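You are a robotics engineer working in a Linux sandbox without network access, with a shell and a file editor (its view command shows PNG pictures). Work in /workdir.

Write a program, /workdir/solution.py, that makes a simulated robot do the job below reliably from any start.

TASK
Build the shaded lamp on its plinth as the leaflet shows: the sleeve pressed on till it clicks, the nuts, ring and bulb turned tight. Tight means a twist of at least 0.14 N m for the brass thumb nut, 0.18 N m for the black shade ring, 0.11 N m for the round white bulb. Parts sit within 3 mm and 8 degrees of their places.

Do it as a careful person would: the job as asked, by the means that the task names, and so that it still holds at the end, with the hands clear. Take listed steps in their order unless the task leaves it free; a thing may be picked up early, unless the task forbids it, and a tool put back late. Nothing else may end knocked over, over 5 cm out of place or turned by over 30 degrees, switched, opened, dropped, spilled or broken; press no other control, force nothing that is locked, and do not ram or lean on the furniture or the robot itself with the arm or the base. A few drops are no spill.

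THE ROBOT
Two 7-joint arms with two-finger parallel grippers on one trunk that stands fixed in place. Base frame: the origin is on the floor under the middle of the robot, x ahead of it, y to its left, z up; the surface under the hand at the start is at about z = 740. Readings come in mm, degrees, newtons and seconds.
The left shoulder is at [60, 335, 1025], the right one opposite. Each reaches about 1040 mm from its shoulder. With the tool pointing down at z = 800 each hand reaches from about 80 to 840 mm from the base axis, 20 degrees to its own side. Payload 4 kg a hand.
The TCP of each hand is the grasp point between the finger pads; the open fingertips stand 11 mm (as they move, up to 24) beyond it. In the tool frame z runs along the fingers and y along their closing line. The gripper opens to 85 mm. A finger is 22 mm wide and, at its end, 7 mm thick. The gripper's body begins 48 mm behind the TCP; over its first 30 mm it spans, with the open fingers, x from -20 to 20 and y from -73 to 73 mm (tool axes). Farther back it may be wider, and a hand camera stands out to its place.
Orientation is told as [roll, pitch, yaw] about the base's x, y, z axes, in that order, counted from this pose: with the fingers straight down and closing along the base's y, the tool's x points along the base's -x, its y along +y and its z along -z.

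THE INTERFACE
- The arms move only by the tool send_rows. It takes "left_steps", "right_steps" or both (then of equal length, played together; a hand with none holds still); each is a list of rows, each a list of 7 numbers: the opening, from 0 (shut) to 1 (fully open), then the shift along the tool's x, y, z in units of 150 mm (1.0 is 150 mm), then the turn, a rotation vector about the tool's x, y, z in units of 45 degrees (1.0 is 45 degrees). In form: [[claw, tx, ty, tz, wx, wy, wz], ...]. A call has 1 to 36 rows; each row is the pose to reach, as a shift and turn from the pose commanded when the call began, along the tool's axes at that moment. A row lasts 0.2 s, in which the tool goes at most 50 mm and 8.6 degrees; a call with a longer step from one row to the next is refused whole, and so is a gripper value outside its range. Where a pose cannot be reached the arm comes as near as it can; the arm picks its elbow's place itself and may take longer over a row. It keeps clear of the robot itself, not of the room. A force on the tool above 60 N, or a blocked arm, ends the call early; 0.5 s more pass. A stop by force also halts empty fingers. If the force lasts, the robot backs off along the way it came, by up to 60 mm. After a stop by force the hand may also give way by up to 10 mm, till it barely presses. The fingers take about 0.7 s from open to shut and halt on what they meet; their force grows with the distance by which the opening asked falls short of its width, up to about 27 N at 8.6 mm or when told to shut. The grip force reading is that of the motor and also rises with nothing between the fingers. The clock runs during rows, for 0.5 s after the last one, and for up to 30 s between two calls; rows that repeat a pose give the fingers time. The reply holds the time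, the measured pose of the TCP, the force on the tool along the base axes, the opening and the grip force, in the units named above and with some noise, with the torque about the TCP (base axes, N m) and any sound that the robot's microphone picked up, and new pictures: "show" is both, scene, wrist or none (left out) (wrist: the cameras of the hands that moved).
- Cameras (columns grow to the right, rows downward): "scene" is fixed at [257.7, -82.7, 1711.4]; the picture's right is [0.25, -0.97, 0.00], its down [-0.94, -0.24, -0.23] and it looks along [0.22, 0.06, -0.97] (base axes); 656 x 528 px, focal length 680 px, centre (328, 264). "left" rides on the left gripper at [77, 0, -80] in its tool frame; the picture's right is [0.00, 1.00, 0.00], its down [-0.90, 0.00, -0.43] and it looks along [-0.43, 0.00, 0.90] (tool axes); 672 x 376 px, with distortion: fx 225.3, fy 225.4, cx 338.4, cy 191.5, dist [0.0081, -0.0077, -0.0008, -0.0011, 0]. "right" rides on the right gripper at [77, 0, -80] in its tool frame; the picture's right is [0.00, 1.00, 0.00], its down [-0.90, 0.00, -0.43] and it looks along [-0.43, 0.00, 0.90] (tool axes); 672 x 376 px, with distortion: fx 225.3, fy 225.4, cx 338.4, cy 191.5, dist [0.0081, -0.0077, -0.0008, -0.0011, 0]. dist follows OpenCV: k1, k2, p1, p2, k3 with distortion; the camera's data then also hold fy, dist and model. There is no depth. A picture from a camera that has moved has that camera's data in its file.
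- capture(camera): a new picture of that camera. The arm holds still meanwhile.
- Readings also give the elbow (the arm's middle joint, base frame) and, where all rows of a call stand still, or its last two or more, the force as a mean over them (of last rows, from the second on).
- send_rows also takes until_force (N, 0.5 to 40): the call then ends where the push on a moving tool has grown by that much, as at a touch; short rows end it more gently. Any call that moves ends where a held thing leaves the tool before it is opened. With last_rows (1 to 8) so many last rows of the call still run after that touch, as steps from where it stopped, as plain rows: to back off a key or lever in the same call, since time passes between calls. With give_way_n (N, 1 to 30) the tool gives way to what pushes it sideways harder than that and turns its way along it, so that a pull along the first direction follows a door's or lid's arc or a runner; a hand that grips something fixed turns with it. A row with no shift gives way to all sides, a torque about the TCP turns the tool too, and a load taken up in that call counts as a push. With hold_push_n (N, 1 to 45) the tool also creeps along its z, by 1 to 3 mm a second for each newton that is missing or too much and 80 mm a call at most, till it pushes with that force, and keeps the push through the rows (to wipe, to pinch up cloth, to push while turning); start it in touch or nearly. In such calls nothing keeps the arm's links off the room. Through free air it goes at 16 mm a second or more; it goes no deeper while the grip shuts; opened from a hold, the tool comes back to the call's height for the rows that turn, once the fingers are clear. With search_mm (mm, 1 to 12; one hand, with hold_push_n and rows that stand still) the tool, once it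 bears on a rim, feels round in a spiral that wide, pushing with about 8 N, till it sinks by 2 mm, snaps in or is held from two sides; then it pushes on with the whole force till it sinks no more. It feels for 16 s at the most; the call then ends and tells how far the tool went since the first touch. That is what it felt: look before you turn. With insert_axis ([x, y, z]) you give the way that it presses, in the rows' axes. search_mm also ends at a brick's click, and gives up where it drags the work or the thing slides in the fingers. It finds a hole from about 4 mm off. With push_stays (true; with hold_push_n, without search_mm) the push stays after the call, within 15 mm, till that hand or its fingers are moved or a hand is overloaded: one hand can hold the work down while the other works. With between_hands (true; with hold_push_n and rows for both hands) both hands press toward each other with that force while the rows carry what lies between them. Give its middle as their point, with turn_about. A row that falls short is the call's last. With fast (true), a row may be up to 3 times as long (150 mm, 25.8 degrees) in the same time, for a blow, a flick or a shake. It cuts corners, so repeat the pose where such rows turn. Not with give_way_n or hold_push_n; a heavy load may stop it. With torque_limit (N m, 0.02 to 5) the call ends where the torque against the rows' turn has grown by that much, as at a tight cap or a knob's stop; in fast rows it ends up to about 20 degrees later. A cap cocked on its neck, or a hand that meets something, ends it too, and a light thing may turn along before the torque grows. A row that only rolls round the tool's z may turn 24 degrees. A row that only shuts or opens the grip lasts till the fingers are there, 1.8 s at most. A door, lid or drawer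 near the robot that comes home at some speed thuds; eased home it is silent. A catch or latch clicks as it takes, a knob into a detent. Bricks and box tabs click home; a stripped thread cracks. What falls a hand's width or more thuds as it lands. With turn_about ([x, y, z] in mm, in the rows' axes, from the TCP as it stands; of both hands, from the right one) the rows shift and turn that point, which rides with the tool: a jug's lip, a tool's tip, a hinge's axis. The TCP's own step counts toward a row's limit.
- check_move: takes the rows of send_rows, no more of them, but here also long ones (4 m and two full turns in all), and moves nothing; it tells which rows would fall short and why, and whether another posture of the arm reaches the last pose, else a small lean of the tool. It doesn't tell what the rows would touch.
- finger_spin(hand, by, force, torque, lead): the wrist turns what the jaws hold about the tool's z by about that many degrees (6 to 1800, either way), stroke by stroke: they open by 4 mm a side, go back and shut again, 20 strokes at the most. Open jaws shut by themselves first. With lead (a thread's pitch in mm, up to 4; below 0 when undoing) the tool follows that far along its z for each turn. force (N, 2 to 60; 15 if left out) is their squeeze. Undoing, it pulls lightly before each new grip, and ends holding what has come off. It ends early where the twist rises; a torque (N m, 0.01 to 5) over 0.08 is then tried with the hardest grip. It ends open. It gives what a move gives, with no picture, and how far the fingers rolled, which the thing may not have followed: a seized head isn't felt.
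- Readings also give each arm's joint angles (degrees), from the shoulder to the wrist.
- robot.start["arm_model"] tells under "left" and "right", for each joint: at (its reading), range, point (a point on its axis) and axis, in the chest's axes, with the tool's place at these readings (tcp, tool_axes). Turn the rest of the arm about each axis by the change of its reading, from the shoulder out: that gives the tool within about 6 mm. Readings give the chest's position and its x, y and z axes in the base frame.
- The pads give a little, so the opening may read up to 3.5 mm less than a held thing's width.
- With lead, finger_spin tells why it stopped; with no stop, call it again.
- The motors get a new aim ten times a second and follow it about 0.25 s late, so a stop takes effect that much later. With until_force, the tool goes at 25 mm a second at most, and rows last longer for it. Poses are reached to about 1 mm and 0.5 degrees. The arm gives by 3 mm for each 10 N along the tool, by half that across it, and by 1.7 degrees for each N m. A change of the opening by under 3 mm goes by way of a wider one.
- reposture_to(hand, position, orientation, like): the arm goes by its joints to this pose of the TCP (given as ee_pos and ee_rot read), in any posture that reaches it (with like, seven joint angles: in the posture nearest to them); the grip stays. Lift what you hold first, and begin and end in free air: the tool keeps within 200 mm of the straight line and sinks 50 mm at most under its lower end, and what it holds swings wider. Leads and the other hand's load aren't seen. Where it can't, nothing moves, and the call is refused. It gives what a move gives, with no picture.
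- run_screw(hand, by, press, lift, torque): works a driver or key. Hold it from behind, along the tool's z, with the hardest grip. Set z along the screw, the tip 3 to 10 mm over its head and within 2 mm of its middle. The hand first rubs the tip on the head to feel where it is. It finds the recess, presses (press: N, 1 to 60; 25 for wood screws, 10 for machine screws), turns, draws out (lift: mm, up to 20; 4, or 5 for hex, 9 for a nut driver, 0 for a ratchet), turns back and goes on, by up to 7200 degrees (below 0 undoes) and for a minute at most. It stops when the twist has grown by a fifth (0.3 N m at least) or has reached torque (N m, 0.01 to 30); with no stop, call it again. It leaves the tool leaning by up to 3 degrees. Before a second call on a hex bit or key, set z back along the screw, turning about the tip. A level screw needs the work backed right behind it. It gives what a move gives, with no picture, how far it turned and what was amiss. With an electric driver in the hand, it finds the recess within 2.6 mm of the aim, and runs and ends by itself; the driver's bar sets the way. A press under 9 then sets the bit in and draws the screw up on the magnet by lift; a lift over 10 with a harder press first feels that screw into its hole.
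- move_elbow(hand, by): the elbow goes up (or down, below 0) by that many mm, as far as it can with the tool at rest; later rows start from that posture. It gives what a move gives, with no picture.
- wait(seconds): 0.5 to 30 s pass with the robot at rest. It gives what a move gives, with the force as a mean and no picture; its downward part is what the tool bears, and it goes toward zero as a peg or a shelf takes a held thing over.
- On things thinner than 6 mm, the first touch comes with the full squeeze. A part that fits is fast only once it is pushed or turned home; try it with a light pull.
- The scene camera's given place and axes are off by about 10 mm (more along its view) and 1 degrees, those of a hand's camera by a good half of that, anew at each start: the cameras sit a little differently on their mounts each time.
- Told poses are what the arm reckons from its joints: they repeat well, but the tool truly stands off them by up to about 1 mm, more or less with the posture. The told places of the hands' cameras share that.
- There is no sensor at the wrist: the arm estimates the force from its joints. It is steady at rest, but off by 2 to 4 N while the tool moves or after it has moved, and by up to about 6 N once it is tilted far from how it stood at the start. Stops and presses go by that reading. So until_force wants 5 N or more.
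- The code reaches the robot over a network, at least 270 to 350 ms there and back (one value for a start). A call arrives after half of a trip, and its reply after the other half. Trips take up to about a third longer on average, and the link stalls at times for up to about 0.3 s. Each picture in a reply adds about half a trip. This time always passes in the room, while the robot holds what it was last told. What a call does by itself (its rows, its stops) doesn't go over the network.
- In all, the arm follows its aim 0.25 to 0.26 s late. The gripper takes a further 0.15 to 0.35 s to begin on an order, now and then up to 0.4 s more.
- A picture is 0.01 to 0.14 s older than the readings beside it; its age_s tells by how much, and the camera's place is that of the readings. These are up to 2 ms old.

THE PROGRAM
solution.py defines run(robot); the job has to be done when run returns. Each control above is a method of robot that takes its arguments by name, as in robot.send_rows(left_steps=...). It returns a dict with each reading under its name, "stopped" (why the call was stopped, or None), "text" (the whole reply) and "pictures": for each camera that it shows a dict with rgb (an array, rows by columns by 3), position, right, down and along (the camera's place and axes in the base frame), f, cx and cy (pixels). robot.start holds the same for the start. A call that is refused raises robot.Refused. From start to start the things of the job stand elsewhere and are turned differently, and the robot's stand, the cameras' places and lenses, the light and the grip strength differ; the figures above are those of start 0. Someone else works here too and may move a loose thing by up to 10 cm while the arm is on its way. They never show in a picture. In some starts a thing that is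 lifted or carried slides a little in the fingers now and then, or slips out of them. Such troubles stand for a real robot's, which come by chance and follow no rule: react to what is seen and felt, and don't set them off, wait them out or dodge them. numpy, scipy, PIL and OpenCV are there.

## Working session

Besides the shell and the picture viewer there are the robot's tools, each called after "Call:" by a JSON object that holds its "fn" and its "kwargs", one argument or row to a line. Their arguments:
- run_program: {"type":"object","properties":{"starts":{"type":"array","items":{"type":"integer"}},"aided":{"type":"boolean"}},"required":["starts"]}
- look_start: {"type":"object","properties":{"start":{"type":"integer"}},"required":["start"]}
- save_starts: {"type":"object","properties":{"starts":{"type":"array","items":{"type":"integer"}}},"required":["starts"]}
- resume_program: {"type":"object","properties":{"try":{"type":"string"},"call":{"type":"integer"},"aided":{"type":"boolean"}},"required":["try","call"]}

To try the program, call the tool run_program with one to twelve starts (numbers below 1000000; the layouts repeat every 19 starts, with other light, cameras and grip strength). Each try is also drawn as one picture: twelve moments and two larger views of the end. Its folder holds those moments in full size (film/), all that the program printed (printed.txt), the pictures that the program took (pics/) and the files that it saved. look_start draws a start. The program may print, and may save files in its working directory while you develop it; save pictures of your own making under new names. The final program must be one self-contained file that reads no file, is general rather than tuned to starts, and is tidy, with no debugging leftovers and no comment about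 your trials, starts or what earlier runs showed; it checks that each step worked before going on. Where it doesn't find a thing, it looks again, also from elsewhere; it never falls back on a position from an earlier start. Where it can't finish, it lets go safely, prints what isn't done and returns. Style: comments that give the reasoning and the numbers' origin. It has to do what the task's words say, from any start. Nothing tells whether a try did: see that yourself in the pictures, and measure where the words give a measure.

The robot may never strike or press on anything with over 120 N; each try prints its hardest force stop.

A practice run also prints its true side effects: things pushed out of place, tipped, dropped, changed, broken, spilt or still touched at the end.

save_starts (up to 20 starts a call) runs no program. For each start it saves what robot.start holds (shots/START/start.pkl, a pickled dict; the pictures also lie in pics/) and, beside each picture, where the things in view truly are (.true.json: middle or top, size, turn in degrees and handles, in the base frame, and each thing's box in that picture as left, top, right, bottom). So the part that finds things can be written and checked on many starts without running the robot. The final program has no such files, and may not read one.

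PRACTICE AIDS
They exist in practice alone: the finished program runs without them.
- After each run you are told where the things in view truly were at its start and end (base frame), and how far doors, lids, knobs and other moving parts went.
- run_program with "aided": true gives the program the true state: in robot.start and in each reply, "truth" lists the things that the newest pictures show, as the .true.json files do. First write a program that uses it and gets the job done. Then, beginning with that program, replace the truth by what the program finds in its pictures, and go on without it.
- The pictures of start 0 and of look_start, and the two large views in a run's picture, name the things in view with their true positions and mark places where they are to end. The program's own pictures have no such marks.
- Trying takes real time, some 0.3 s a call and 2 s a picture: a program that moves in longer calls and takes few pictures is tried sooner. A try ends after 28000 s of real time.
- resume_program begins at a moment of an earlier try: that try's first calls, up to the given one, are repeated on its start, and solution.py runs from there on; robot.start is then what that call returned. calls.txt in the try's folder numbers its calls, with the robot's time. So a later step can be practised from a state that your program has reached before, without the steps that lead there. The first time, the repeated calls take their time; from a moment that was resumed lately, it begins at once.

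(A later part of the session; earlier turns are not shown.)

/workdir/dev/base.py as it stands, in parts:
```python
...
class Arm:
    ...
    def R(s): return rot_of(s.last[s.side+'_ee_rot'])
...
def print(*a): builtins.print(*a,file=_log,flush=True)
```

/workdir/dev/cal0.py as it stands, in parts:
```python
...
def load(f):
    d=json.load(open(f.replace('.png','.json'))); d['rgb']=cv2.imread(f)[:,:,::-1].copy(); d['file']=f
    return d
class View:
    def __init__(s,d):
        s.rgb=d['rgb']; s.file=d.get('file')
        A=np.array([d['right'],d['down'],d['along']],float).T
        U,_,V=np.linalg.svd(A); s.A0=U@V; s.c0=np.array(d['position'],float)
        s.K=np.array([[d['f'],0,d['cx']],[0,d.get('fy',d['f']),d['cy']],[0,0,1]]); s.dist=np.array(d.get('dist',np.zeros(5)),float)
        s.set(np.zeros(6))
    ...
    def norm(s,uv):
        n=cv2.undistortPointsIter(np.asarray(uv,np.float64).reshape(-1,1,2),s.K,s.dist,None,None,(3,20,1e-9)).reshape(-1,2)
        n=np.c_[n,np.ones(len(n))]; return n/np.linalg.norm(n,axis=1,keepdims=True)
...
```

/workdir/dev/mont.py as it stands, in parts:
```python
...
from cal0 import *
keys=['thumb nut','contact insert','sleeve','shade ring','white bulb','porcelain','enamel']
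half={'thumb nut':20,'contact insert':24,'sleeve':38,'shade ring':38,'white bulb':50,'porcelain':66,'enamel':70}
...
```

View /workdir/w/a.png

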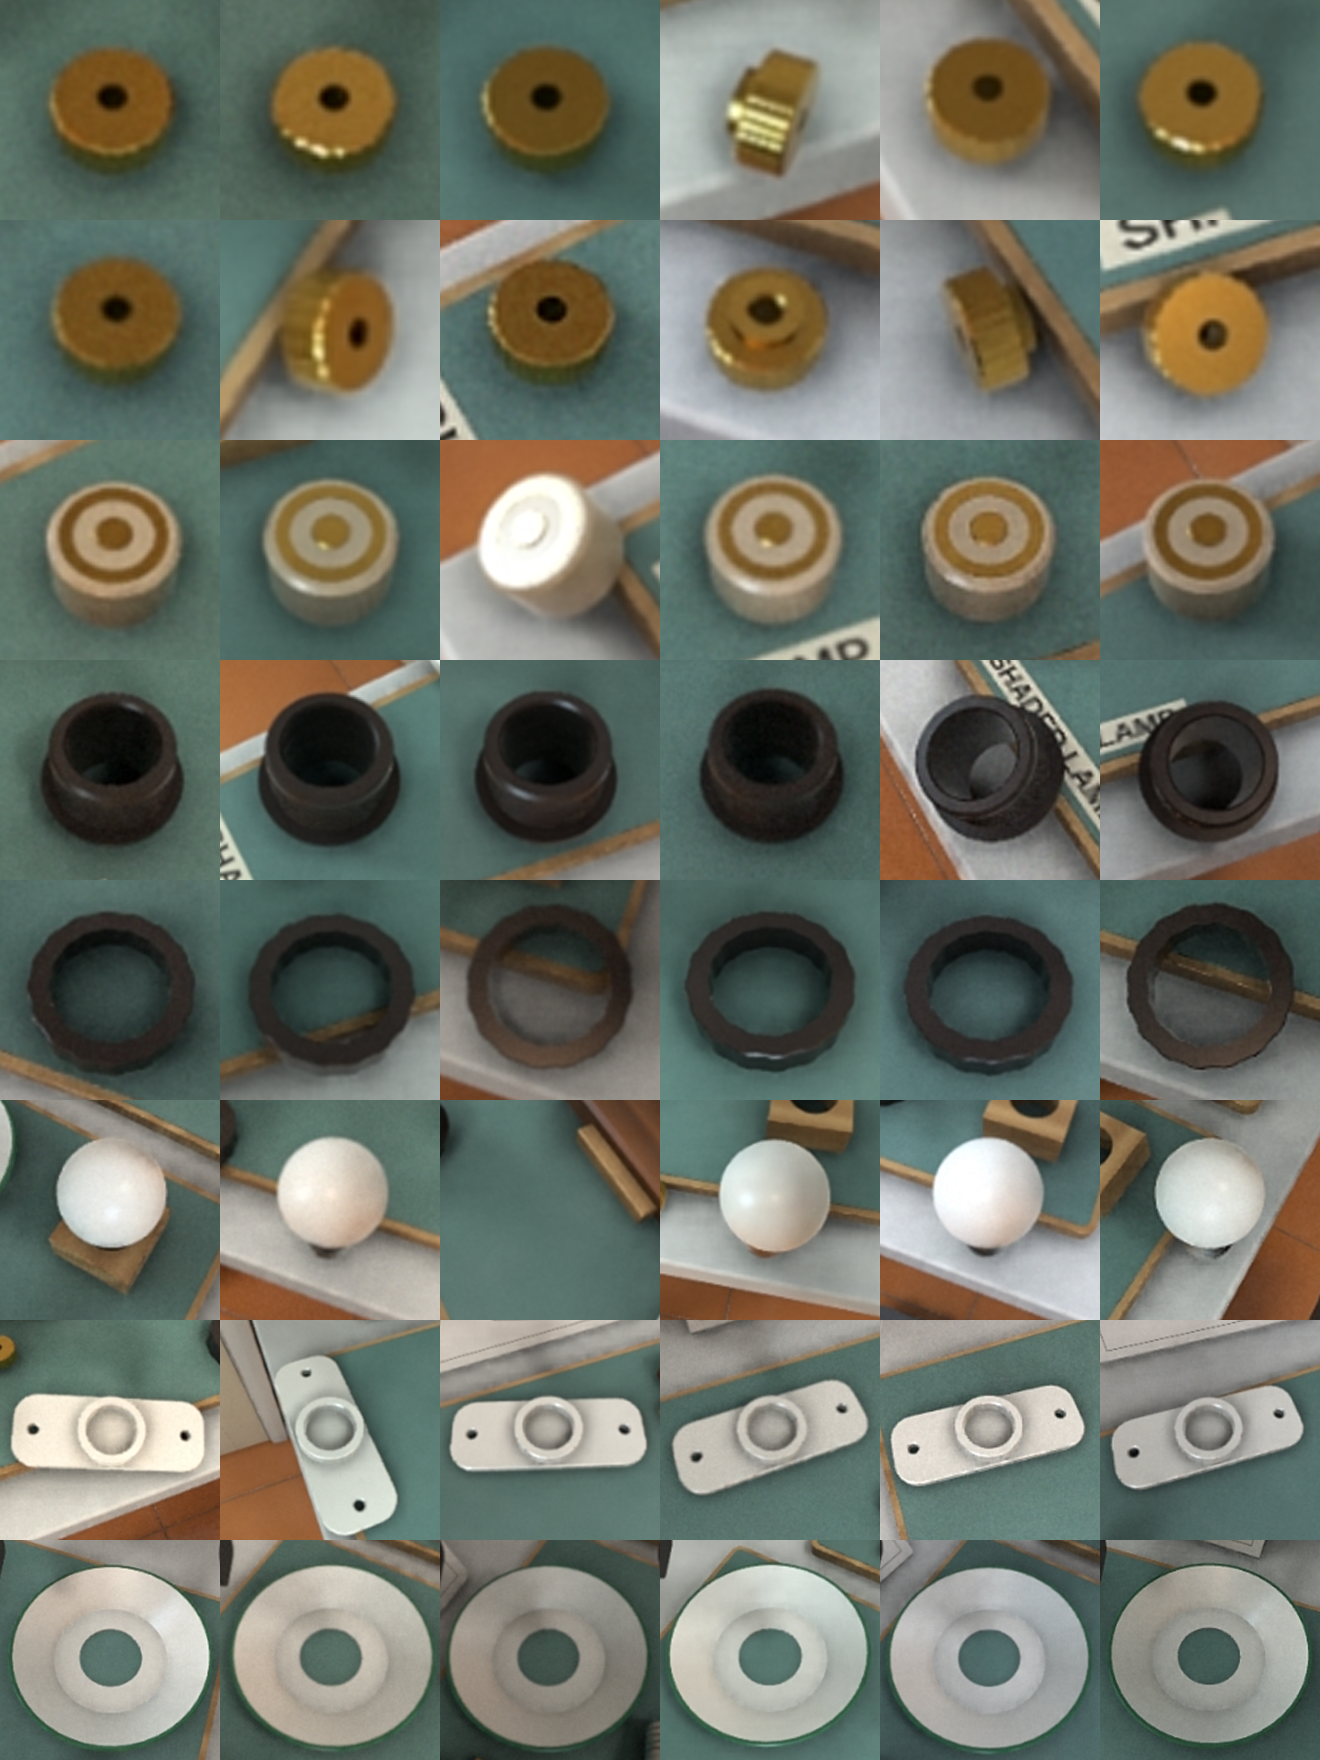

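```bash
mkdir -p /workdir/dev/src; cd /workdir; cat > dev/src/a_geo.py <<'E'
import math

import cv2
import numpy as np
from scipy.optimize import least_squares
from scipy.spatial.transform import Rotation

# ---------------------------------------------------------------- geometry

UP = np.array([0.0, 0.0, 1.0])
TOOL_DOWN = np.diag([-1.0, 1.0, -1.0])      # the tool's axes at roll = pitch = yaw = 0


def unit(v):
    return v / (np.linalg.norm(v, axis=-1, keepdims=True) + 1e-9)


def turn(axis, degrees):
    return Rotation.from_rotvec(np.asarray(axis, float) * degrees, degrees=True).as_matrix()


def angle(a, b):
    return math.degrees(math.acos(np.clip(unit(a) @ unit(b), -1, 1)))


def swing(a, b):
    """The shortest rotation that takes direction a to direction b."""
    axis = np.cross(a, b)
    if np.linalg.norm(axis) < 1e-6:
        axis = np.cross(a, [0.6, 0.8, 0.0])
    return turn(unit(axis), angle(a, b))


def wrap(degrees):
    return (degrees + 180) % 360 - 180


def tool_axes(roll=0.0, pitch=0.0, yaw=0.0):
    return Rotation.from_euler('xyz', [roll, pitch, yaw], degrees=True).as_matrix() @ TOOL_DOWN


class Pose:
    """A frame: origin p and axes R (as columns). Calling it maps points out of the frame."""

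    def __init__(self, p=(0, 0, 0), R=np.eye(3)):
        self.p, self.R = np.array(p, float), np.array(R, float)

    def __call__(self, points):
        return np.asarray(points, float) @ self.R.T + self.p

    def __matmul__(self, other):
        return Pose(self(other.p), self.R @ other.R)

    def inverse(self):
        return Pose(-self.p @ self.R, self.R.T)

    def shifted(self, by):
        return Pose(self.p + by, self.R)

    @property
    def axis(self):
        return self.R[:, 2]

    @property
    def tilt(self):
        return angle(self.axis, UP)


# ---------------------------------------------------------------- the gripper

def fingertip(width):
    """How far the tips stand beyond the TCP: 11 mm open, 24 mm shut, on a link 56.8 mm long."""
    return math.sqrt(56.8 ** 2 - (width / 2 - 5.46) ** 2) - 32.04


def gripper_boxes(width, shut_to=None):
    """The hand as boxes (low corner, high corner) in the tool frame, fingers first. With
    shut_to, the fingers' boxes hold all that they sweep while closing to that width."""
    inner = width if shut_to is None else shut_to
    tip, outer = fingertip(inner), width / 2
    boxes = []
    for half, y0, y1, z0, z1 in ((11, inner / 2, outer + 7.5, tip - 20, tip),
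                                 (11, inner / 2, outer + 14, tip - 38, tip - 20),
                                 (14, inner / 2, outer + 32, tip - 60, tip - 38),
                                 (20, 12, max(outer + 32, 65), -80, tip - 60)):
        boxes += [((-half, y0, z0), (half, y1, z1)), ((-half, -y1, z0), (half, -y0, z1))]
    boxes += [((-20, -40, -80), (20, 40, -48)),         # palm
              ((-45, -48, -300), (45, 48, -78)),        # motor and wrist
              ((45, -62, -125), (95, 62, -72))]         # camera
    return np.array(boxes, float)


# ---------------------------------------------------------------- shapes

class Piece:
    """A profile of (radius, height) corners swept round an upright axis, or round a core
    rectangle of the given half sizes. Corners marked with a third entry show as edges."""

    CELL = 0.25     # mm, the grid of the inside test

    def __init__(self, profile, core=(0, 0), at=(0, 0), ball=None):
        self.corners = np.array([c[:2] for c in profile], float)
        self.core, self.at, self.ball = np.array(core, float), np.array([*at, 0.0]), ball
        self.low = self.corners.min(0) - 1
        grid = np.zeros(((self.corners.max(0) + 2 - self.low) / self.CELL).astype(int)[::-1], np.uint8)
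        polygon = np.where(self.corners == [0, np.nan], [-0.9, 0], self.corners)
        cv2.fillPoly(grid, [np.round((polygon - self.low) / self.CELL).astype(np.int32)], 1)
        self.grid = cv2.erode(grid, np.ones((5, 5), np.uint8))
        rings = [self.ring(*c[:2], 2.0) for c in profile if len(c) > 2]
        self.rim = np.vstack([p for p, _ in rings])
        self.rim_way = np.vstack([np.cross(UP, out) for _, out in rings])
        self.rim_weight = np.hstack([np.full(len(p), c[2]) for (p, _), c in
                                     zip(rings, [c for c in profile if len(c) > 2])])
        self.walk = []      # (radius, height, unit step along the profile), every 2 mm
        for a, b in zip(self.corners, np.roll(self.corners, -1, 0)):
            n = max(1, round(np.linalg.norm(b - a) / 2))
            self.walk += [(*(a + (b - a) * (k + 0.5) / n), *unit(b - a)) for k in range(n) if a[0] or b[0]]
        self.walk = np.array(self.walk)

    def ring(self, radius, height, spacing):
        """Points of one level line, with their outward directions."""
        n = max(3, round(radius * math.pi / 2 / spacing))
        points, outs = [], []
        for k in range(4):
            a = (k + (np.arange(n) + 0.5) / n) * math.pi / 2
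            out = np.c_[np.cos(a), np.sin(a)]
            corner = np.sign(out[0]) * self.core
            side = np.round([math.cos((k + 1) * math.pi / 2), math.sin((k + 1) * math.pi / 2)])
            way = np.array([-side[1], side[0]])
            run = np.arange(spacing / 2, 2 * abs(way @ self.core), spacing)[:, None]
            points += [corner + radius * out, corner + radius * side + run * way]
            outs += [out, np.tile(side, (len(run), 1))]
        points, outs = np.vstack(points), np.vstack(outs)
        return np.c_[points, np.full(len(points), height)] + self.at, np.c_[outs, np.zeros(len(outs))]

    def skin(self, spacing):
        rings = [self.ring(r, h, spacing)[0] for r, h, _, _ in self.walk[::max(1, round(spacing / 2))]]
        x, y = np.meshgrid(*[np.arange(-half, half, spacing) for half in self.core])
        return np.vstack(rings + [np.c_[x.ravel(), y.ravel(), np.full(x.size, self.corners[:, 1].max())] + self.at])

    def inside(self, points):
        q = points - self.at
        r = np.hypot(np.maximum(abs(q[..., 0]) - self.core[0], 0), np.maximum(abs(q[..., 1]) - self.core[1], 0))
        column = ((r - self.low[0]) / self.CELL + 0.5).astype(int).clip(0, self.grid.shape[1] - 1)
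        row = ((q[..., 2] - self.low[1]) / self.CELL + 0.5).astype(int).clip(0, self.grid.shape[0] - 1)
        return self.grid[row, column] > 0

    def outline(self, eye):
        """Rows of (point, direction, weight) on the edges, and on the limbs as seen from eye."""
        rows = [np.c_[self.rim, self.rim_way, self.rim_weight]]
        if not self.core.any():
            e = eye - self.at
            r, h, dr, dh = self.walk.T
            # Where the line of sight grazes a cone: its normal (dh, -dr) is square to that line.
            cos = (dh * r + dr * (e[2] - h)) / (dh * math.hypot(e[0], e[1]) + 1e-9)
            on = (abs(cos) < 0.95) & (dh > 0.3)
            if self.ball:
                on &= h < self.ball[2]
            for sign in (1, -1):
                a = math.atan2(e[1], e[0]) + sign * np.arccos(cos[on])
                out = np.c_[np.cos(a), np.sin(a), np.zeros(len(a))]
                rows.append(np.c_[out * r[on, None] + np.outer(h[on], UP) + self.at,
                                  out * dr[on, None] + np.outer(dh[on], UP), np.ones(len(a))])
        if self.ball:
            radius, height, neck = self.ball
            sight = eye - height * UP
            lift = radius / np.linalg.norm(sight)
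            a = np.linspace(0, 2 * math.pi, round(math.pi * radius), endpoint=False)
            out = np.c_[np.cos(a), np.sin(a), 0 * a] @ swing(UP, sight).T
            points = height * UP + radius * (lift * unit(sight) + math.sqrt(1 - lift ** 2) * out)
            rows.append(np.c_[points, np.cross(unit(sight), out), np.ones(len(a))][points[:, 2] > neck])
        return np.vstack(rows)
E
```

```text
(no output)
```

```bash
cd /workdir; python3 - <<'E'
s=open('dev/src/a_geo.py').read()
s=s.replace("""        polygon = np.where(self.corners == [0, np.nan], [-0.9, 0], self.corners)
        cv2.fillPoly""","""        polygon = self.corners.copy()
        polygon[polygon[:, 0] == 0, 0] = -1     # reach over the axis, which the erosion must spare
        cv2.fillPoly""")
s+='''

class Shape:
    """A thing made of pieces. Its origin is the middle of its underside."""

    def __init__(self, *pieces):
        self.pieces = pieces
        self.round = not any(p.core.any() for p in pieces)
        self.height = max(p.corners[:, 1].max() for p in pieces)
        self.middle = self.height / 2 * UP
        self.radius = max(p.corners[:, 0].max() + p.core.max() for p in pieces)
        self.skin = np.vstack([p.skin(2.5 if self.radius < 65 else 5) for p in pieces])
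        self.sketches = None

    def in_sight(self, points, eye):
        reach = np.arange(1.0, min(2 * self.radius + self.height, 70), 1.5)
        path = points[:, None] + unit(eye - points)[:, None] * reach[:, None]
        return ~np.any([p.inside(path).any(1) for p in self.pieces], 0)

    def outline(self, eye):
        rows = np.vstack([p.outline(eye) for p in self.pieces])
        return rows[self.in_sight(rows[:, :3], eye)]

    def sketch(self, degrees):
        """A few dozen outline rows and skin points as seen so many degrees off the axis, from +x.
        They are tabled, so that thousands of poses can be tried at once."""
        if self.sketches is None:
            lines, dots = [], []
            for a in np.radians(np.arange(0, 181, 4) if self.round else [0]):
                eye = self.middle + 200 * np.array([math.sin(a), 0, math.cos(a)])
                rows, skin = self.outline(eye), self.skin[self.in_sight(self.skin, eye)]
                share = np.cumsum(rows[:, 6])
                lines.append(rows[np.searchsorted(share, (np.arange(64) + 0.5) / 64 * share[-1])])
                dots.append(skin[np.linspace(0, len(skin) - 1, 32).astype(int)])
            self.sketches = np.float32(lines), np.float32(dots)
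        row = np.minimum(np.round(degrees / 4).astype(int), len(self.sketches[0]) - 1)
        return self.sketches[0][row], self.sketches[1][row]
'''
open('dev/src/a_geo.py','w').write(s)
E
cat > dev/src/b_shapes.py <<'E'


# The kit, in mm, measured in the hand cameras' pictures.
STUD = 45       # from the plinth's middle, along its length
PLINTH = Shape(Piece([(0, 0), (8, 0), (8, 19, 0.5), (5, 22, 1), (0, 22)], core=(62, 42)),
               *[Piece([(0, 22), (2.5, 22), (2.5, 35, 1), (0, 35)], at=(x, 0)) for x in (-STUD, STUD)])
BOARD = Shape(Piece([(0, 0), (8, 0), (8, 12, 1), (3, 12, 1), (0, 12)], core=(260, 117)))
HOLDER = Shape(Piece([(0, 0), (12, 0, 1), (12, 6, 1), (0, 6)], core=(46, 10)),
               Piece([(15, 6, 0.5), (19, 6, 0.5), (19, 14, 1), (15, 14, 1)]),
               *[Piece([(3, 0), (4, 0), (4, 6), (3, 6, 3)], at=(x, 0)) for x in (-STUD, STUD)])
NUT = Shape(Piece([(2.5, 0, 1), (6, 0, 1), (6, 3.5, 0.5), (11, 3.5, 1), (11, 12, 1), (2.5, 12, 2)]))
INSERT = Shape(Piece([(0, 0), (14, 0, 1), (14, 16, 1), (12, 16.5, 1), (8.5, 16.5, 1), (4, 16.5, 0.5), (4, 18, 0.5), (0, 18)]))
SLEEVE = Shape(Piece([(14.5, 0, 0.5), (19.5, 0, 1), (19.5, 13), (25, 13, 1), (25, 17, 1), (19.5, 17), (19.5, 40, 1), (14.5, 40, 1)]))
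SHADE = Shape(Piece([(21, 0), (36.5, 0), (60, 19.8, 0.5), (59, 21, 1), (36, 1.2, 0.5), (21, 1.2, 2)]))
RING = Shape(Piece([(20.5, 0, 1), (27.5, 0, 1), (27.5, 13, 1), (20.5, 13, 1)]))
BULB = Shape(Piece([(0, 0), (5, 0), (13, 6, 1), (13, 24, 1), (14, 30), (17, 40), (20.4, 46.5), (22.5, 56), (19.5, 67.2),
                    (11.2, 75.5), (0, 78.5)], ball=(22.5, 56, 44)))
E
cat > dev/src/c_view.py <<'E'


# ---------------------------------------------------------------- pictures

def lookup(image, uv):
    """The image's values at the points uv (an array of at least 2 x 2 dimensions)."""
    return cv2.remap(image, np.float32(uv), None, cv2.INTER_LINEAR)


class View:
    """One picture, freed of its distortion, with the place it was taken from."""

    CELL = 4        # pixels, the grid of the map of what blocks the sight

    def __init__(self, picture, mount=np.zeros(6)):
        self.f = np.array([picture['f'], picture.get('fy', picture['f'])])
        self.centre = np.array([picture['cx'], picture['cy']])
        self.K = np.array([[self.f[0], 0, self.centre[0]], [0, self.f[1], self.centre[1]], [0, 0, 1]])
        self.size = picture['rgb'].shape[1::-1]
        source, _ = cv2.initUndistortRectifyMap(self.K, np.array(picture.get('dist', np.zeros(5)), float),
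                                                None, self.K, self.size, cv2.CV_32FC2)
        self.rgb = cv2.remap(np.ascontiguousarray(picture['rgb']), source, None, cv2.INTER_CUBIC,
                             borderMode=cv2.BORDER_REPLICATE)
        axes = np.array([picture['right'], picture['down'], picture['along']], float).T
        self.told = Pose(picture['position'], Rotation.from_matrix(axes).as_matrix())
        self.remount(mount)
        self.free = np.full((self.size[1] // self.CELL, self.size[0] // self.CELL), 1e4, np.float32)
        self.free[[0, -1]] = self.free[:, [0, -1]] = 0
        self.maps = {}

    def remount(self, mount):
        """Corrects the told place by a shift and a turn in the camera's own axes."""
        self.pose = self.told @ Pose(mount[:3], turn(mount[3:], 1))

    def project(self, points):
        q = (points - self.pose.p) @ self.pose.R
        depth = np.maximum(q[..., 2], 1)
        return q[..., :2] / depth[..., None] * self.f + self.centre, depth

    def rays(self, uv):
        """Directions in the camera's axes, of depth 1."""
        return np.concatenate([(uv - self.centre) / self.f, np.ones_like(uv[..., :1])], -1)

    def block(self, boxes=(), tool=None, points=None):
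        """Notes how far the sight goes before it meets the hand's boxes or a held thing's points."""
        rows, columns = self.free.shape
        cells = (np.stack(np.meshgrid(np.arange(columns), np.arange(rows)), -1) + 0.5) * self.CELL
        depth = np.full_like(self.free, 1e4)
        for box in boxes:
            seen_from = tool.inverse() @ self.pose
            t = (box - seen_from.p)[:, None, None] / (self.rays(cells) @ seen_from.R.T + 1e-9)
            near, far = t.min(0).max(-1), t.max(0).min(-1)
            depth = np.where((near < far) & (near > 0), np.minimum(depth, near), depth)
        if points is not None:
            uv, d = self.project(points)
            np.minimum.at(depth, self.cell(uv), d)
        self.free = np.minimum(self.free, cv2.erode(np.float32(depth), np.ones((3, 3), np.uint8)))

    def cell(self, uv):
        index = (uv / self.CELL).astype(int)
        return index[..., 1].clip(0, self.free.shape[0] - 1), index[..., 0].clip(0, self.free.shape[1] - 1)

    def sees(self, uv, depth):
        return (depth > 20) & (depth < self.free[self.cell(uv)])

    def edges(self, blur):
        """Per pixel, at twice the size: the colour gradient with its angle doubled, so that
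        either polarity counts alike; as it is, and scaled to level off at 1 for clear edges."""
        if blur not in self.maps:
            big = cv2.resize(np.float32(self.rgb), None, fx=2, fy=2, interpolation=cv2.INTER_CUBIC)
            big = cv2.GaussianBlur(big, None, 2 * blur)
            gx, gy = (cv2.Sobel(big, -1, dx, 1 - dx, scale=0.25) for dx in (1, 0))
            total = np.ones((1, 3), np.float32)
            xx, yy, xy = (cv2.transform(a * b, total) for a, b in ((gx, gx), (gy, gy), (gx, gy)))
            faint = (2.5 + 0.01 * cv2.transform(big, total)) / math.sqrt(blur)
            raw = np.dstack([xx - yy, 2 * xy])
            self.maps[blur] = np.dstack([raw, raw / (xx + yy + faint ** 2)[..., None]])
        return self.maps[blur]

    def across(self, points, ways):
        """Where edge points fall in the picture, whether they are in sight, and the edge's normal."""
        uv, depth = self.project(points)
        along = unit(self.project(points + 0.5 * ways)[0] - uv)
        return uv, self.sees(uv, depth), np.stack([-along[..., 1], along[..., 0]], -1)

    def edge_strength(self, blur, uv, normal):
        """The two measures of edges() at uv, for edges with these normals."""
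        m = lookup(self.edges(blur), 2 * uv + 0.5)
        c, s = normal[..., 0] ** 2 - normal[..., 1] ** 2, 2 * normal[..., 0] * normal[..., 1]
        return m[..., 0] * c + m[..., 1] * s, m[..., 2] * c + m[..., 3] * s


def calibrate(views):
    """The camera's error on its mount: the one that makes the rays to each spot, seen in two of
    the pictures, meet. Returns None if too few spots were matched."""
    sift = cv2.SIFT_create(contrastThreshold=0.012, enable_precise_upscale=True)
    spots = []
    for view in views:
        keys, marks = sift.detectAndCompute(cv2.cvtColor(view.rgb, cv2.COLOR_RGB2GRAY), None)
        uv = np.array([k.pt for k in keys])
        use = (np.array([k.size for k in keys]) < 10) & view.sees(uv, 150)
        spots.append((unit(view.rays(uv[use])), np.sqrt(marks / marks.sum(1, keepdims=True))[use]))
    pairs, rays = [], []
    for i, a in enumerate(views):
        for j, b in enumerate(views[:i]):
            alike = spots[i][1] @ spots[j][1].T
            best, top = alike.argmax(1), np.sort(alike, 1)[:, -2:]
            sure = (alike.argmax(0)[best] == np.arange(len(best))) & (1 - top[:, 1] < 0.64 * (1 - top[:, 0]))
            ra, rb = spots[i][0][sure], spots[j][0][best[sure]]
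            wa, wb, base = ra @ a.told.R.T, rb @ b.told.R.T, b.told.p - a.told.p
            square = np.cross(wa, wb)
            size = (square ** 2).sum(1) + 1e-9
            ta, tb = ((np.cross(base, w) * square).sum(1) / size for w in (wb, wa))
            near = (abs(square @ base) < 25 * np.sqrt(size)) & (np.minimum(ta, tb) > 120) & (np.maximum(ta, tb) < 700)
            pairs += [(i, j)] * near.sum()
            rays.append(np.stack([ra[near], rb[near]], 1))
    if len(pairs) < 150:
        return None
    pairs, rays = np.array(pairs), np.vstack(rays)

    def misses(mount):
        for view in views:
            view.remount(mount)
        axes, places = np.array([v.pose.R for v in views]), np.array([v.pose.p for v in views])
        wa, wb = np.einsum('npij,npj->pni', axes[pairs], rays)
        base = places[pairs[:, 1]] - places[pairs[:, 0]]
        spread = (np.cross(base, wa) ** 2 + np.cross(base, wb) ** 2).sum(1)
        return (np.cross(wa, wb) * base).sum(1) / np.sqrt(spread) * views[0].f[0]

    mount = np.zeros(6)
    for pixels in (3, 1, 0.4):
        mount = least_squares(misses, mount, loss='cauchy', f_scale=pixels).x
    misses(mount)
    return mount


# ---------------------------------------------------------------- fitting a shape to pictures

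def fit(shape, pose, views, shift=(5, 5, 5), twist=(10, 10, 10), reach=4.0):
    """Moves the shape until its outline lies on the pictures' edges. shift (mm) and twist
    (degrees) say how far off the given pose may be, along and about the base's axes; reach is
    how far, in pixels, edges are first looked for. Returns the pose, the share of the outline
    that lies on an edge, and how much outline was in sight (about 1 for each 2 mm)."""
    stiffness = np.diag(1 / np.r_[shift, np.radians(twist)] ** 2)
    moved, share, amount = np.zeros(6), 0.0, 0.0
    for pixels in [reach, reach] + list(np.geomspace(reach, 1.5, 4)) + [1.5]:
        steps = np.arange(-math.ceil(2 * pixels) - 1, math.ceil(2 * pixels) + 2) / 2
        middle = pose(shape.middle)
        H, g, share, amount = stiffness.copy(), -stiffness @ moved, 0.0, 0.0
        for view in views:
            rows = shape.outline(pose.inverse()(view.pose.p))
            points = pose(rows[:, :3])
            uv, seen, normal = view.across(points, rows[:, 3:6] @ pose.R.T)
            if seen.sum() < 5:
                continue
            points, uv, normal, weight = points[seen], uv[seen], normal[seen], rows[seen, 6]
            raw, clear = view.edge_strength(0.6, uv[:, None] + normal[:, None] * steps[:, None], normal[:, None])
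            raw = np.sqrt(np.maximum(raw, 0))
            before, here, after = raw[:, :-2], raw[:, 1:-1], raw[:, 2:]
            appeal = ((here >= before) & (here > after)) * here ** 0.5 * np.exp(-(steps[1:-1] / pixels) ** 2)
            pick = np.arange(len(uv)), appeal.argmax(1)
            bend = np.minimum(before[pick] - 2 * here[pick] + after[pick], -1e-6)
            off = steps[1:-1][pick[1]] + np.clip(0.25 * (before[pick] - after[pick]) / bend, -0.25, 0.25)
            trust = weight * (appeal[pick] > 0) * np.maximum(clear[:, 1:-1][pick], 0)
            share += trust @ np.exp(-(off / 0.9) ** 2)
            amount += weight.sum()
            # Pixels across the edge for each mm that a point moves. Neighbouring points err
            # together, so each counts as good to 1 pixel only.
            q = (points - view.pose.p) @ view.pose.R
            slope = normal * view.f / q[:, 2:]
            slope = np.c_[slope, -(slope * q[:, :2]).sum(1) / q[:, 2]] @ view.pose.R.T
            J = np.c_[slope, np.cross(points - middle, slope)]
            trust /= 1 + (off / (0.4 * pixels)) ** 2
            H += (J.T * trust) @ J
            g += (J.T * trust) @ off
        step = np.linalg.solve(H, g)
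        moved += step
        R = Rotation.from_rotvec(step[3:]).as_matrix() @ pose.R
        pose = Pose(middle + step[:3] - R @ shape.middle, R)
    return pose, share / max(amount, 1), amount
E
cat > dev/lib.py <<'E'
import sys,json,glob,os,pickle,time
exec(''.join(open(f).read() for f in sorted(glob.glob('/workdir/dev/src/*.py'))))
def loadpic(f):
    d=json.load(open(f.replace('.png','.json'))); d['rgb']=cv2.imread(f)[:,:,::-1].copy(); return d
CAM=Pose([77,0,-80],np.array([[0,1,0],[-0.9024,0,-0.4309],[-0.4309,0,0.9024]]).T)
def mkview(f,mount=np.zeros(6),w=85):
    v=View(loadpic(f),mount); v.file=f; v.tool=v.told@CAM.inverse(); v.w=w
    return v
def getviews(run,side,cal=slice(1,8)):
    V=[mkview(f) for f in sorted(glob.glob(f'/workdir/runs/{run}/pics/*_{side}.png'))]
    cf=f'/workdir/w/cal_{run}_{side}.npy'
    if os.path.exists(cf): m=np.load(cf)
    else:
        m=calibrate(V[cal]); np.save(cf,m)
    for v in V: v.remount(m); v.block(gripper_boxes(85)[:9],v.tool)
    return V,m
def draw(v,items,c,half,out=300,gamma=0.8):
    uv,d=v.project(np.array(c,float)); s=out/(2*half*225/d)
    M=np.array([[-s,0,out/2+s*uv[0]],[0,-s,out/2+s*uv[1]]])
    im=cv2.warpAffine(np.ascontiguousarray((255*(v.rgb/255.)**gamma).astype(np.uint8)[:,:,::-1]),M,(out,out),flags=cv2.INTER_CUBIC)
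    for shape,pose in items:
        rows=shape.outline(pose.inverse()(v.pose.p)); p,d=v.project(pose(rows[:,:3])); ok=v.sees(p,d)
        for q,o in zip(p@M[:,:2].T+M[:,2],ok): cv2.circle(im,(int(q[0]*16),int(q[1]*16)),14,(255,0,255) if o else (255,128,0),-1,cv2.LINE_AA,4)
    return im
def sheet(ims,n,f='/workdir/w/a.png'):
    ims=list(ims)+[np.zeros_like(ims[0])]*(-len(ims)%n)
    cv2.imwrite(f,np.vstack([np.hstack(ims[i:i+n]) for i in range(0,len(ims),n)]))
SH={'thumb nut':NUT,'contact insert':INSERT,'sleeve':SLEEVE,'shade ring':RING,'white bulb':BULB,'porcelain':HOLDER,'enamel':SHADE}
E
cat > dev/t1.py <<'E'
exec(open('/workdir/dev/lib.py').read())
ims=[]
for st in (21,23,27,29,31,36):
    T=json.load(open(f'runs/006_start{st}/truth.json'))
    for side in ('left','right'):
        V,m=getviews(f'006_start{st}',side)
        t=[t for t in T if 'lamp plinth' in t['name']][0]
        p0=Pose([*t['centre'][:2],752],turn(UP,t['yaw']))
        t0=time.time(); p,q,n=fit(PLINTH,p0,V[1:8],twist=(.01,.01,3))
        print(st,side,m.round(2),'plinth',(p.p-p0.p).round(2),round(q,2),round(n),'%.2fs'%(time.time()-t0))
        if st==21: ims.append(draw(V[2],[(PLINTH,p)],p.p,100))
        for k,S in SH.items():
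            for t in T:
                if k not in t['name'] or t['tilt']>2: continue
                c=np.array(t['centre']); vs=[v for v in V[8:] if np.linalg.norm((v.pose.p+v.pose.axis*170-c))<40]
                if not vs: continue
                p0=Pose(c-S.middle,turn(UP,t['yaw']))
                p,q,n=fit(S,p0,vs)
                print('    ',k,len(vs),(p(S.middle)-c).round(1),round(p.tilt,1),round(q,2),round(n))
                if st in(21,29) : ims.append(draw(vs[0],[(S,p)],c,S.radius*1.2+6+(k=='white bulb')*20))
        for v in V: v.maps={}
sheet(ims,5)
E
python3 dev/t1.py
```

```text
Traceback (most recent call last):
  File "/workdir/dev/t1.py", line 7, in <module>
    t=[t for t in T if 'lamp plinth' in t['name']][0]
      ~~~~~~~~~~~~~~~~~~~~~~~~~~~~~~~~~~~~~~~~~~~~^^^
IndexError: list index out of range
```

View /workdir/w/a.png

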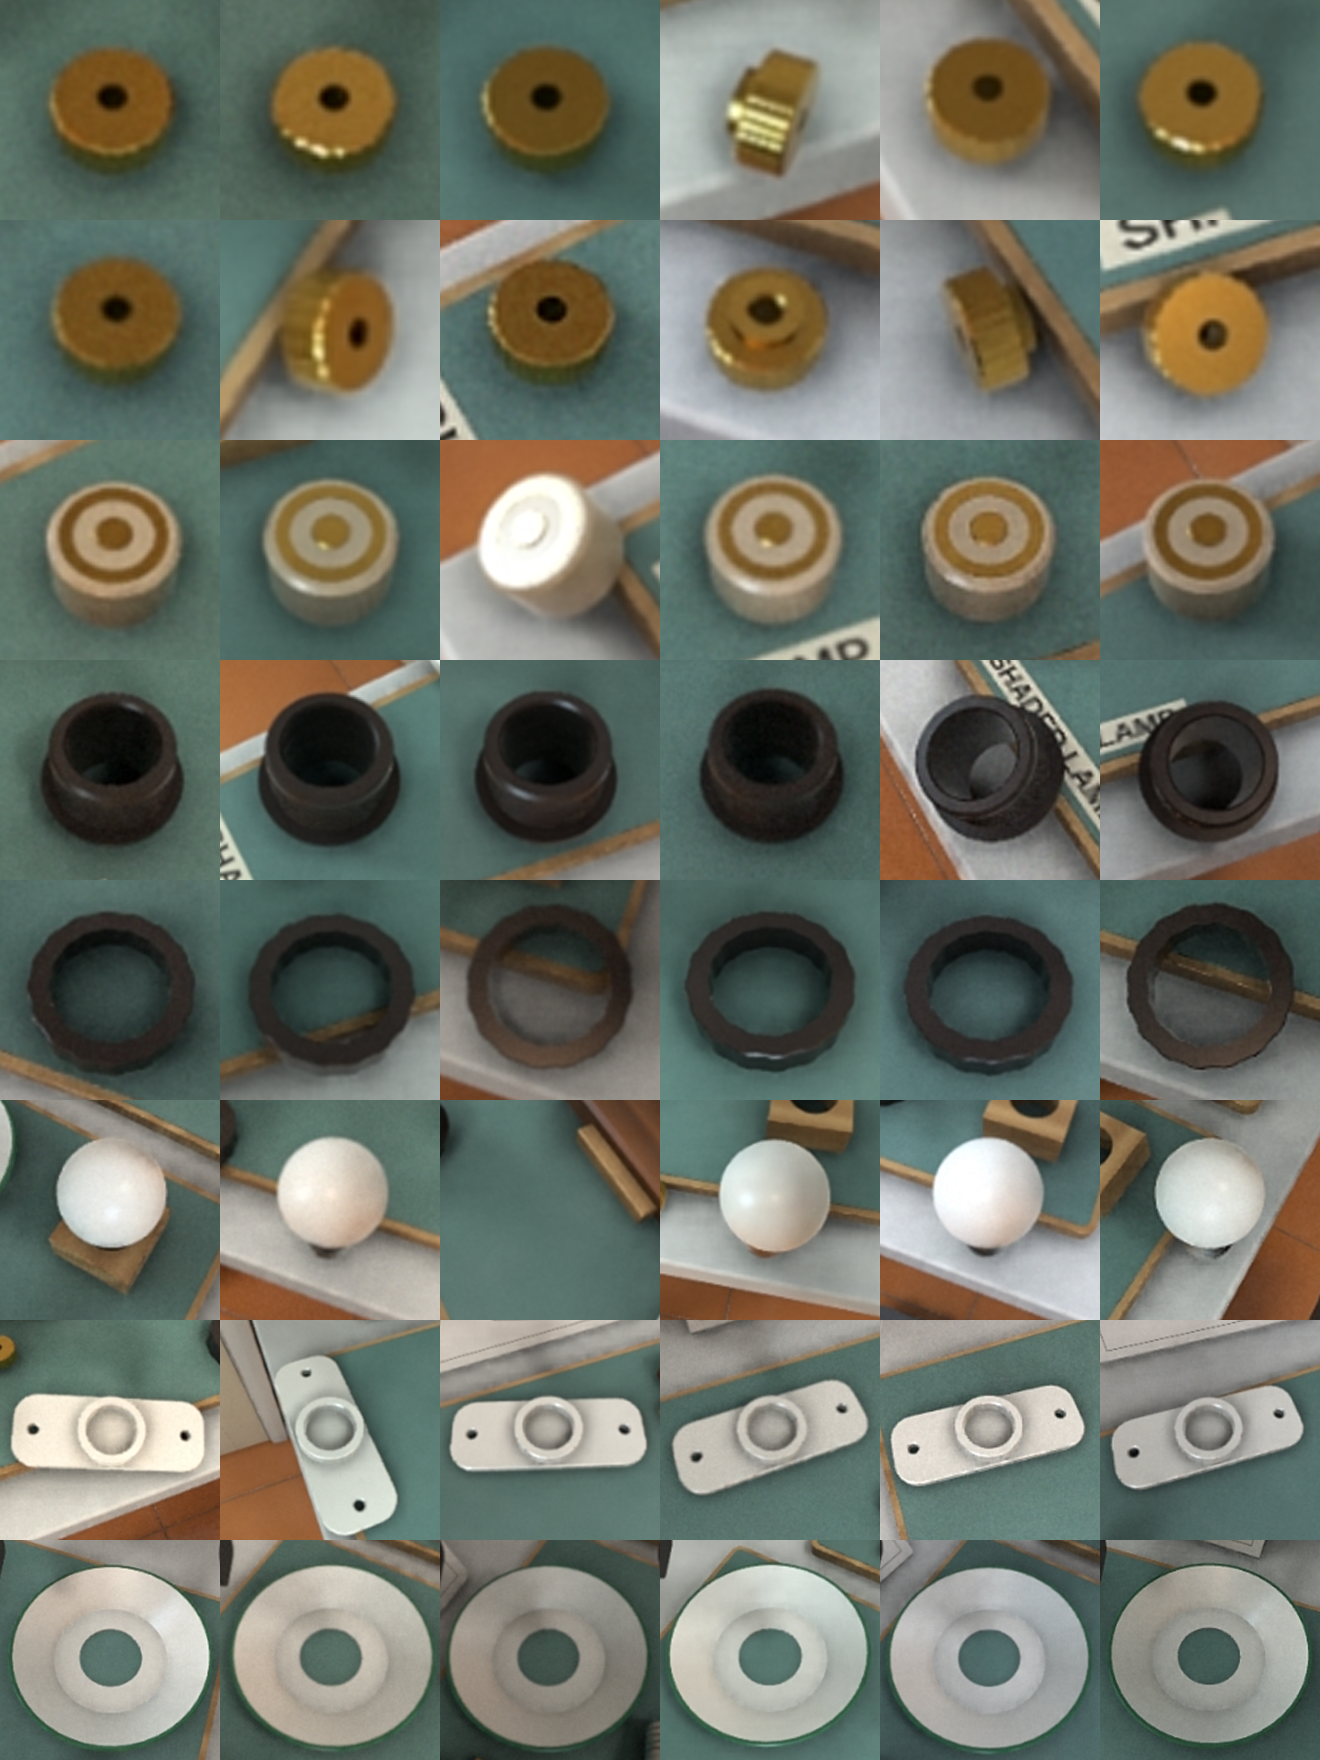

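```bash
cd /workdir; python3 -c "
import json
for t in json.load(open('runs/006_start21/truth.json'))[6:]: print(t)" | cut -c1-200; sed -i "s/'lamp plinth' in t\['name'\]/'plinth' in t['name'] and 'light' not in t['name']/" dev/t1.py; python3 dev/t1.py
```

```text
{'name': 'black shade ring', 'centre': [285.0, -208.0, 758.0], 'size': [56.0, 56.0, 13.0], 'yaw': 57.0, 'tilt': 0, 'foot_top_z': [752.0, 765.0]}
{'name': 'round white bulb', 'centre': [307.0, -305.0, 791.0], 'size': [45.0, 45.0, 78.0], 'yaw': -90.0, 'tilt': 0, 'foot_top_z': [752.0, 831.0]}
{'name': 'green circuit board', 'centre': [315.0, -475.0, 766.0], 'size': [60.0, 43.0, 12.0], 'yaw': -90.0, 'tilt': 0, 'foot_top_z': [760.0, 772.0]}
{'name': 'flat mains blade', 'centre': [395.0, -509.0, 766.0], 'size': [6.0, 10.0, 27.0], 'yaw': -90.0, 'tilt': 0, 'foot_top_z': [753.0, 780.0]}
{'name': 'night light back shell', 'centre': [391.0, -605.0, 783.0], 'size': [85.0, 71.0, 21.0], 'yaw': -90.0, 'tilt': 0, 'foot_top_z': [772.0, 793.0]}
{'name': 'orange pin keeper', 'centre': [385.0, -413.0, 758.0], 'size': [26.0, 17.0, 12.0], 'yaw': -90.0, 'tilt': 0, 'foot_top_z': [752.0, 764.0]}
{'name': 'night light work board', 'centre': [350.0, -605.0, 759.0], 'size': [440.0, 200.0, 38.0], 'yaw': -90.0, 'tilt': 0, 'foot_top_z': [740.0, 778.0]}
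{'name': 'black panda ear', 'centre': [274.0, -655.0, 763.0], 'size': [22.0, 22.0, 17.0], 'yaw': -90.0, 'tilt': 0, 'foot_top_z': [754.0, 771.0]}
{'name': 'panda eye', 'centre': [328.0, -685.0, 761.0], 'size': [16.0, 16.0, 14.0], 'yaw': -90.0, 'tilt': 0, 'foot_top_z': [754.0, 768.0]}
{'name': 'black panda ear', 'centre': [274.0, -715.0, 763.0], 'size': [22.0, 22.0, 17.0], 'yaw': -90.0, 'tilt': 0, 'foot_top_z': [754.0, 771.0]}Traceback (most recent call last):
  File "/workdir/dev/t1.py", line 7, in <module>
    t=[t for t in T if 'plinth' in t['name'] and 'light' not in t['name']][0]
      ~~~~~~~~~~~~~~~~~~~~~~~~~~~~~~~~~~~~~~~~~~~~~~~~~~~~~~~~~~~~~~~~~~~~^^^
IndexError: list index out of range
```

```bash
cd /workdir; cat >> dev/lib.py <<'E'
def truth(st):
    T={}
    for f in glob.glob(f'/workdir/shots/{st%19}/pics/*.true.json'):
        j=json.load(open(f))
        for x in j if isinstance(j,list) else j['things']: T[(x['name'],tuple(x['centre']))]=x
    T=list(T.values())
    b=[t for t in T if t['name']=='shaded lamp work board'][0]
    B=Pose([*b['centre'][:2],752],turn(UP,b['yaw']+90))
    return T,B
E
python3 - <<'E'
s=open('/workdir/dev/t1.py').read()
s=s.replace("T=json.load(open(f'runs/006_start{st}/truth.json'))","T,B=truth(st)")
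s=s.replace("""        t=[t for t in T if 'plinth' in t['name'] and 'light' not in t['name']][0]
        p0=Pose([*t['centre'][:2],752],turn(UP,t['yaw']))
""","        p0=B@Pose([50,0,0],turn(UP,90))\n")
open('/workdir/dev/t1.py','w').write(s)
E
python3 dev/t1.py
```

```text
21 left [-0.63 -5.85  1.92 -0.37 -0.14  0.19] plinth [-0.74 -0.36 -0.3 ] 0.46 1346 0.42s
     thumb nut 2 [-0.2 -0.5 -1.4] 0.0 0.63 176
     thumb nut 2 [ 0.3 -0.6 -2.2] 0.9 0.61 174
     contact insert 2 [ 0.5 -0.4 -1.7] 0.1 0.68 319
     sleeve 2 [ 0.  -0.6 -1.5] 1.6 0.53 458
21 right [-0.2   1.61  5.92  0.23 -0.2  -0.41] plinth [-0.1  -0.22  0.43] 0.61 1240 0.34s
     shade ring 2 [-0.2 -0.4  0.7] 0.7 0.63 477
     white bulb 2 [1.  0.1 1.3] 4.2 0.79 175
     enamel 2 [ 0.3 -0.5 -0.3] 1.3 0.64 928
23 left [-0.02 -1.02 12.48 -0.19  0.15 -0.54] plinth [-2.18 -0.05  0.65] 0.43 1297 0.42s
     thumb nut 2 [-0.6  0.2 -1. ] 0.4 0.62 175
     contact insert 2 [-0.5 -0.1 -0.2] 1.0 0.6 318
     sleeve 2 [-0.3  0.  -0.7] 1.6 0.57 461
     shade ring 2 [-0.8 -0.3 -0.4] 1.0 0.65 479
     porcelain 2 [-0.3  0.5 -0.9] 1.7 0.42 862
23 right [ 8.03  0.77  3.56  0.2   0.84 -0.02] plinth [ 0.32 -0.35  0.67] 0.61 1322 0.32s
     white bulb 2 [-0.1 -0.1  1.7] 0.1 0.74 188
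     enamel 2 [ 0.2 -0.3  0. ] 0.8 0.67 928
27 left [ 5.31 -1.62  6.26 -0.42 -0.29  0.06] plinth [-0.76  1.64  0.32] 0.45 1274 0.36s
     thumb nut 2 [ 0.4  1.2 -0.5] 2.6 0.64 176
     thumb nut 2 [ 0.4  1.3 -0.7] 1.3 0.55 174
     sleeve 2 [ 0.5  1.3 -0.8] 1.7 0.56 458
     white bulb 2 [ 2.2  1.  -1.8] 2.4 0.06 205
     porcelain 2 [-0.2  1.4  0.2] 0.4 0.53 860
27 right [ 1.8   3.04  5.61 -0.05 -0.2   0.42] plinth [ 0.5  -0.18  0.9 ] 0.52 1176 0.44s
     enamel 2 [ 1.4  0.4 -1. ] 0.4 0.67 928
29 left [-0.03  1.98 -1.41 -0.22  0.49 -0.58] plinth [-7.59  3.25  9.12] 0.35 1490 0.35s
     thumb nut 2 [ 1.  -0.1  1.9] 1.5 0.6 174
     contact insert 2 [ 0.2 -0.4  2.4] 0.4 0.65 319
     sleeve 2 [ 0.4 -0.1  1.9] 1.9 0.57 462
     porcelain 2 [-0.4 -1.   1.6] 2.4 0.52 863
29 right [ 0.12 -2.64 -2.03  0.07 -0.02 -0.46] plinth [ 0.46 -0.03  1.86] 0.65 1814 0.36s
     shade ring 2 [0.  0.  1.4] 1.4 0.58 476
     white bulb 2 [-0.3  0.   1.7] 0.5 0.77 187
     enamel 2 [0.9 0.4 0.1] 0.2 0.77 928
31 left [ 3.08 -2.55 -5.59 -0.27 -0.64 -0.06] plinth [ 0.27  0.67 -1.05] 0.46 1386 0.40s
     thumb nut 2 [ 0.7  0.8 -0.3] 0.9 0.71 174
     contact insert 2 [0.8 0.4 0.3] 0.8 0.72 319
     porcelain 2 [ 0.6  0.9 -0.6] 0.7 0.56 862
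31 right [ 1.76  1.18 17.48 -0.14 -0.03 -0.39] plinth [0.96 0.26 0.52] 0.6 1241 0.38s
     shade ring 2 [0.3 1.2 0.8] 0.6 0.59 475
     white bulb 2 [0.2 1.3 0.7] 0.4 0.77 178
     enamel 2 [ 1.1  0.7 -0.2] 1.5 0.59 928
36 left [-1.85 -1.18  8.92 -0.21 -0.74 -0.12] plinth [-0.24  1.41 -1.75] 0.49 1313 0.36s
     contact insert 2 [ 0.1  1.  -1. ] 0.7 0.67 319
     porcelain 2 [ 0.3  1.4 -2.1] 0.9 0.53 860
36 right [ 3.07 -1.14  4.01  0.42  0.8   0.  ] plinth [0.22 1.19 0.93] 0.65 1352 0.34s
     white bulb 2 [0.3 0.6 1.4] 0.3 0.8 192
     enamel 2 [1.  0.8 0.3] 1.0 0.67 928
```

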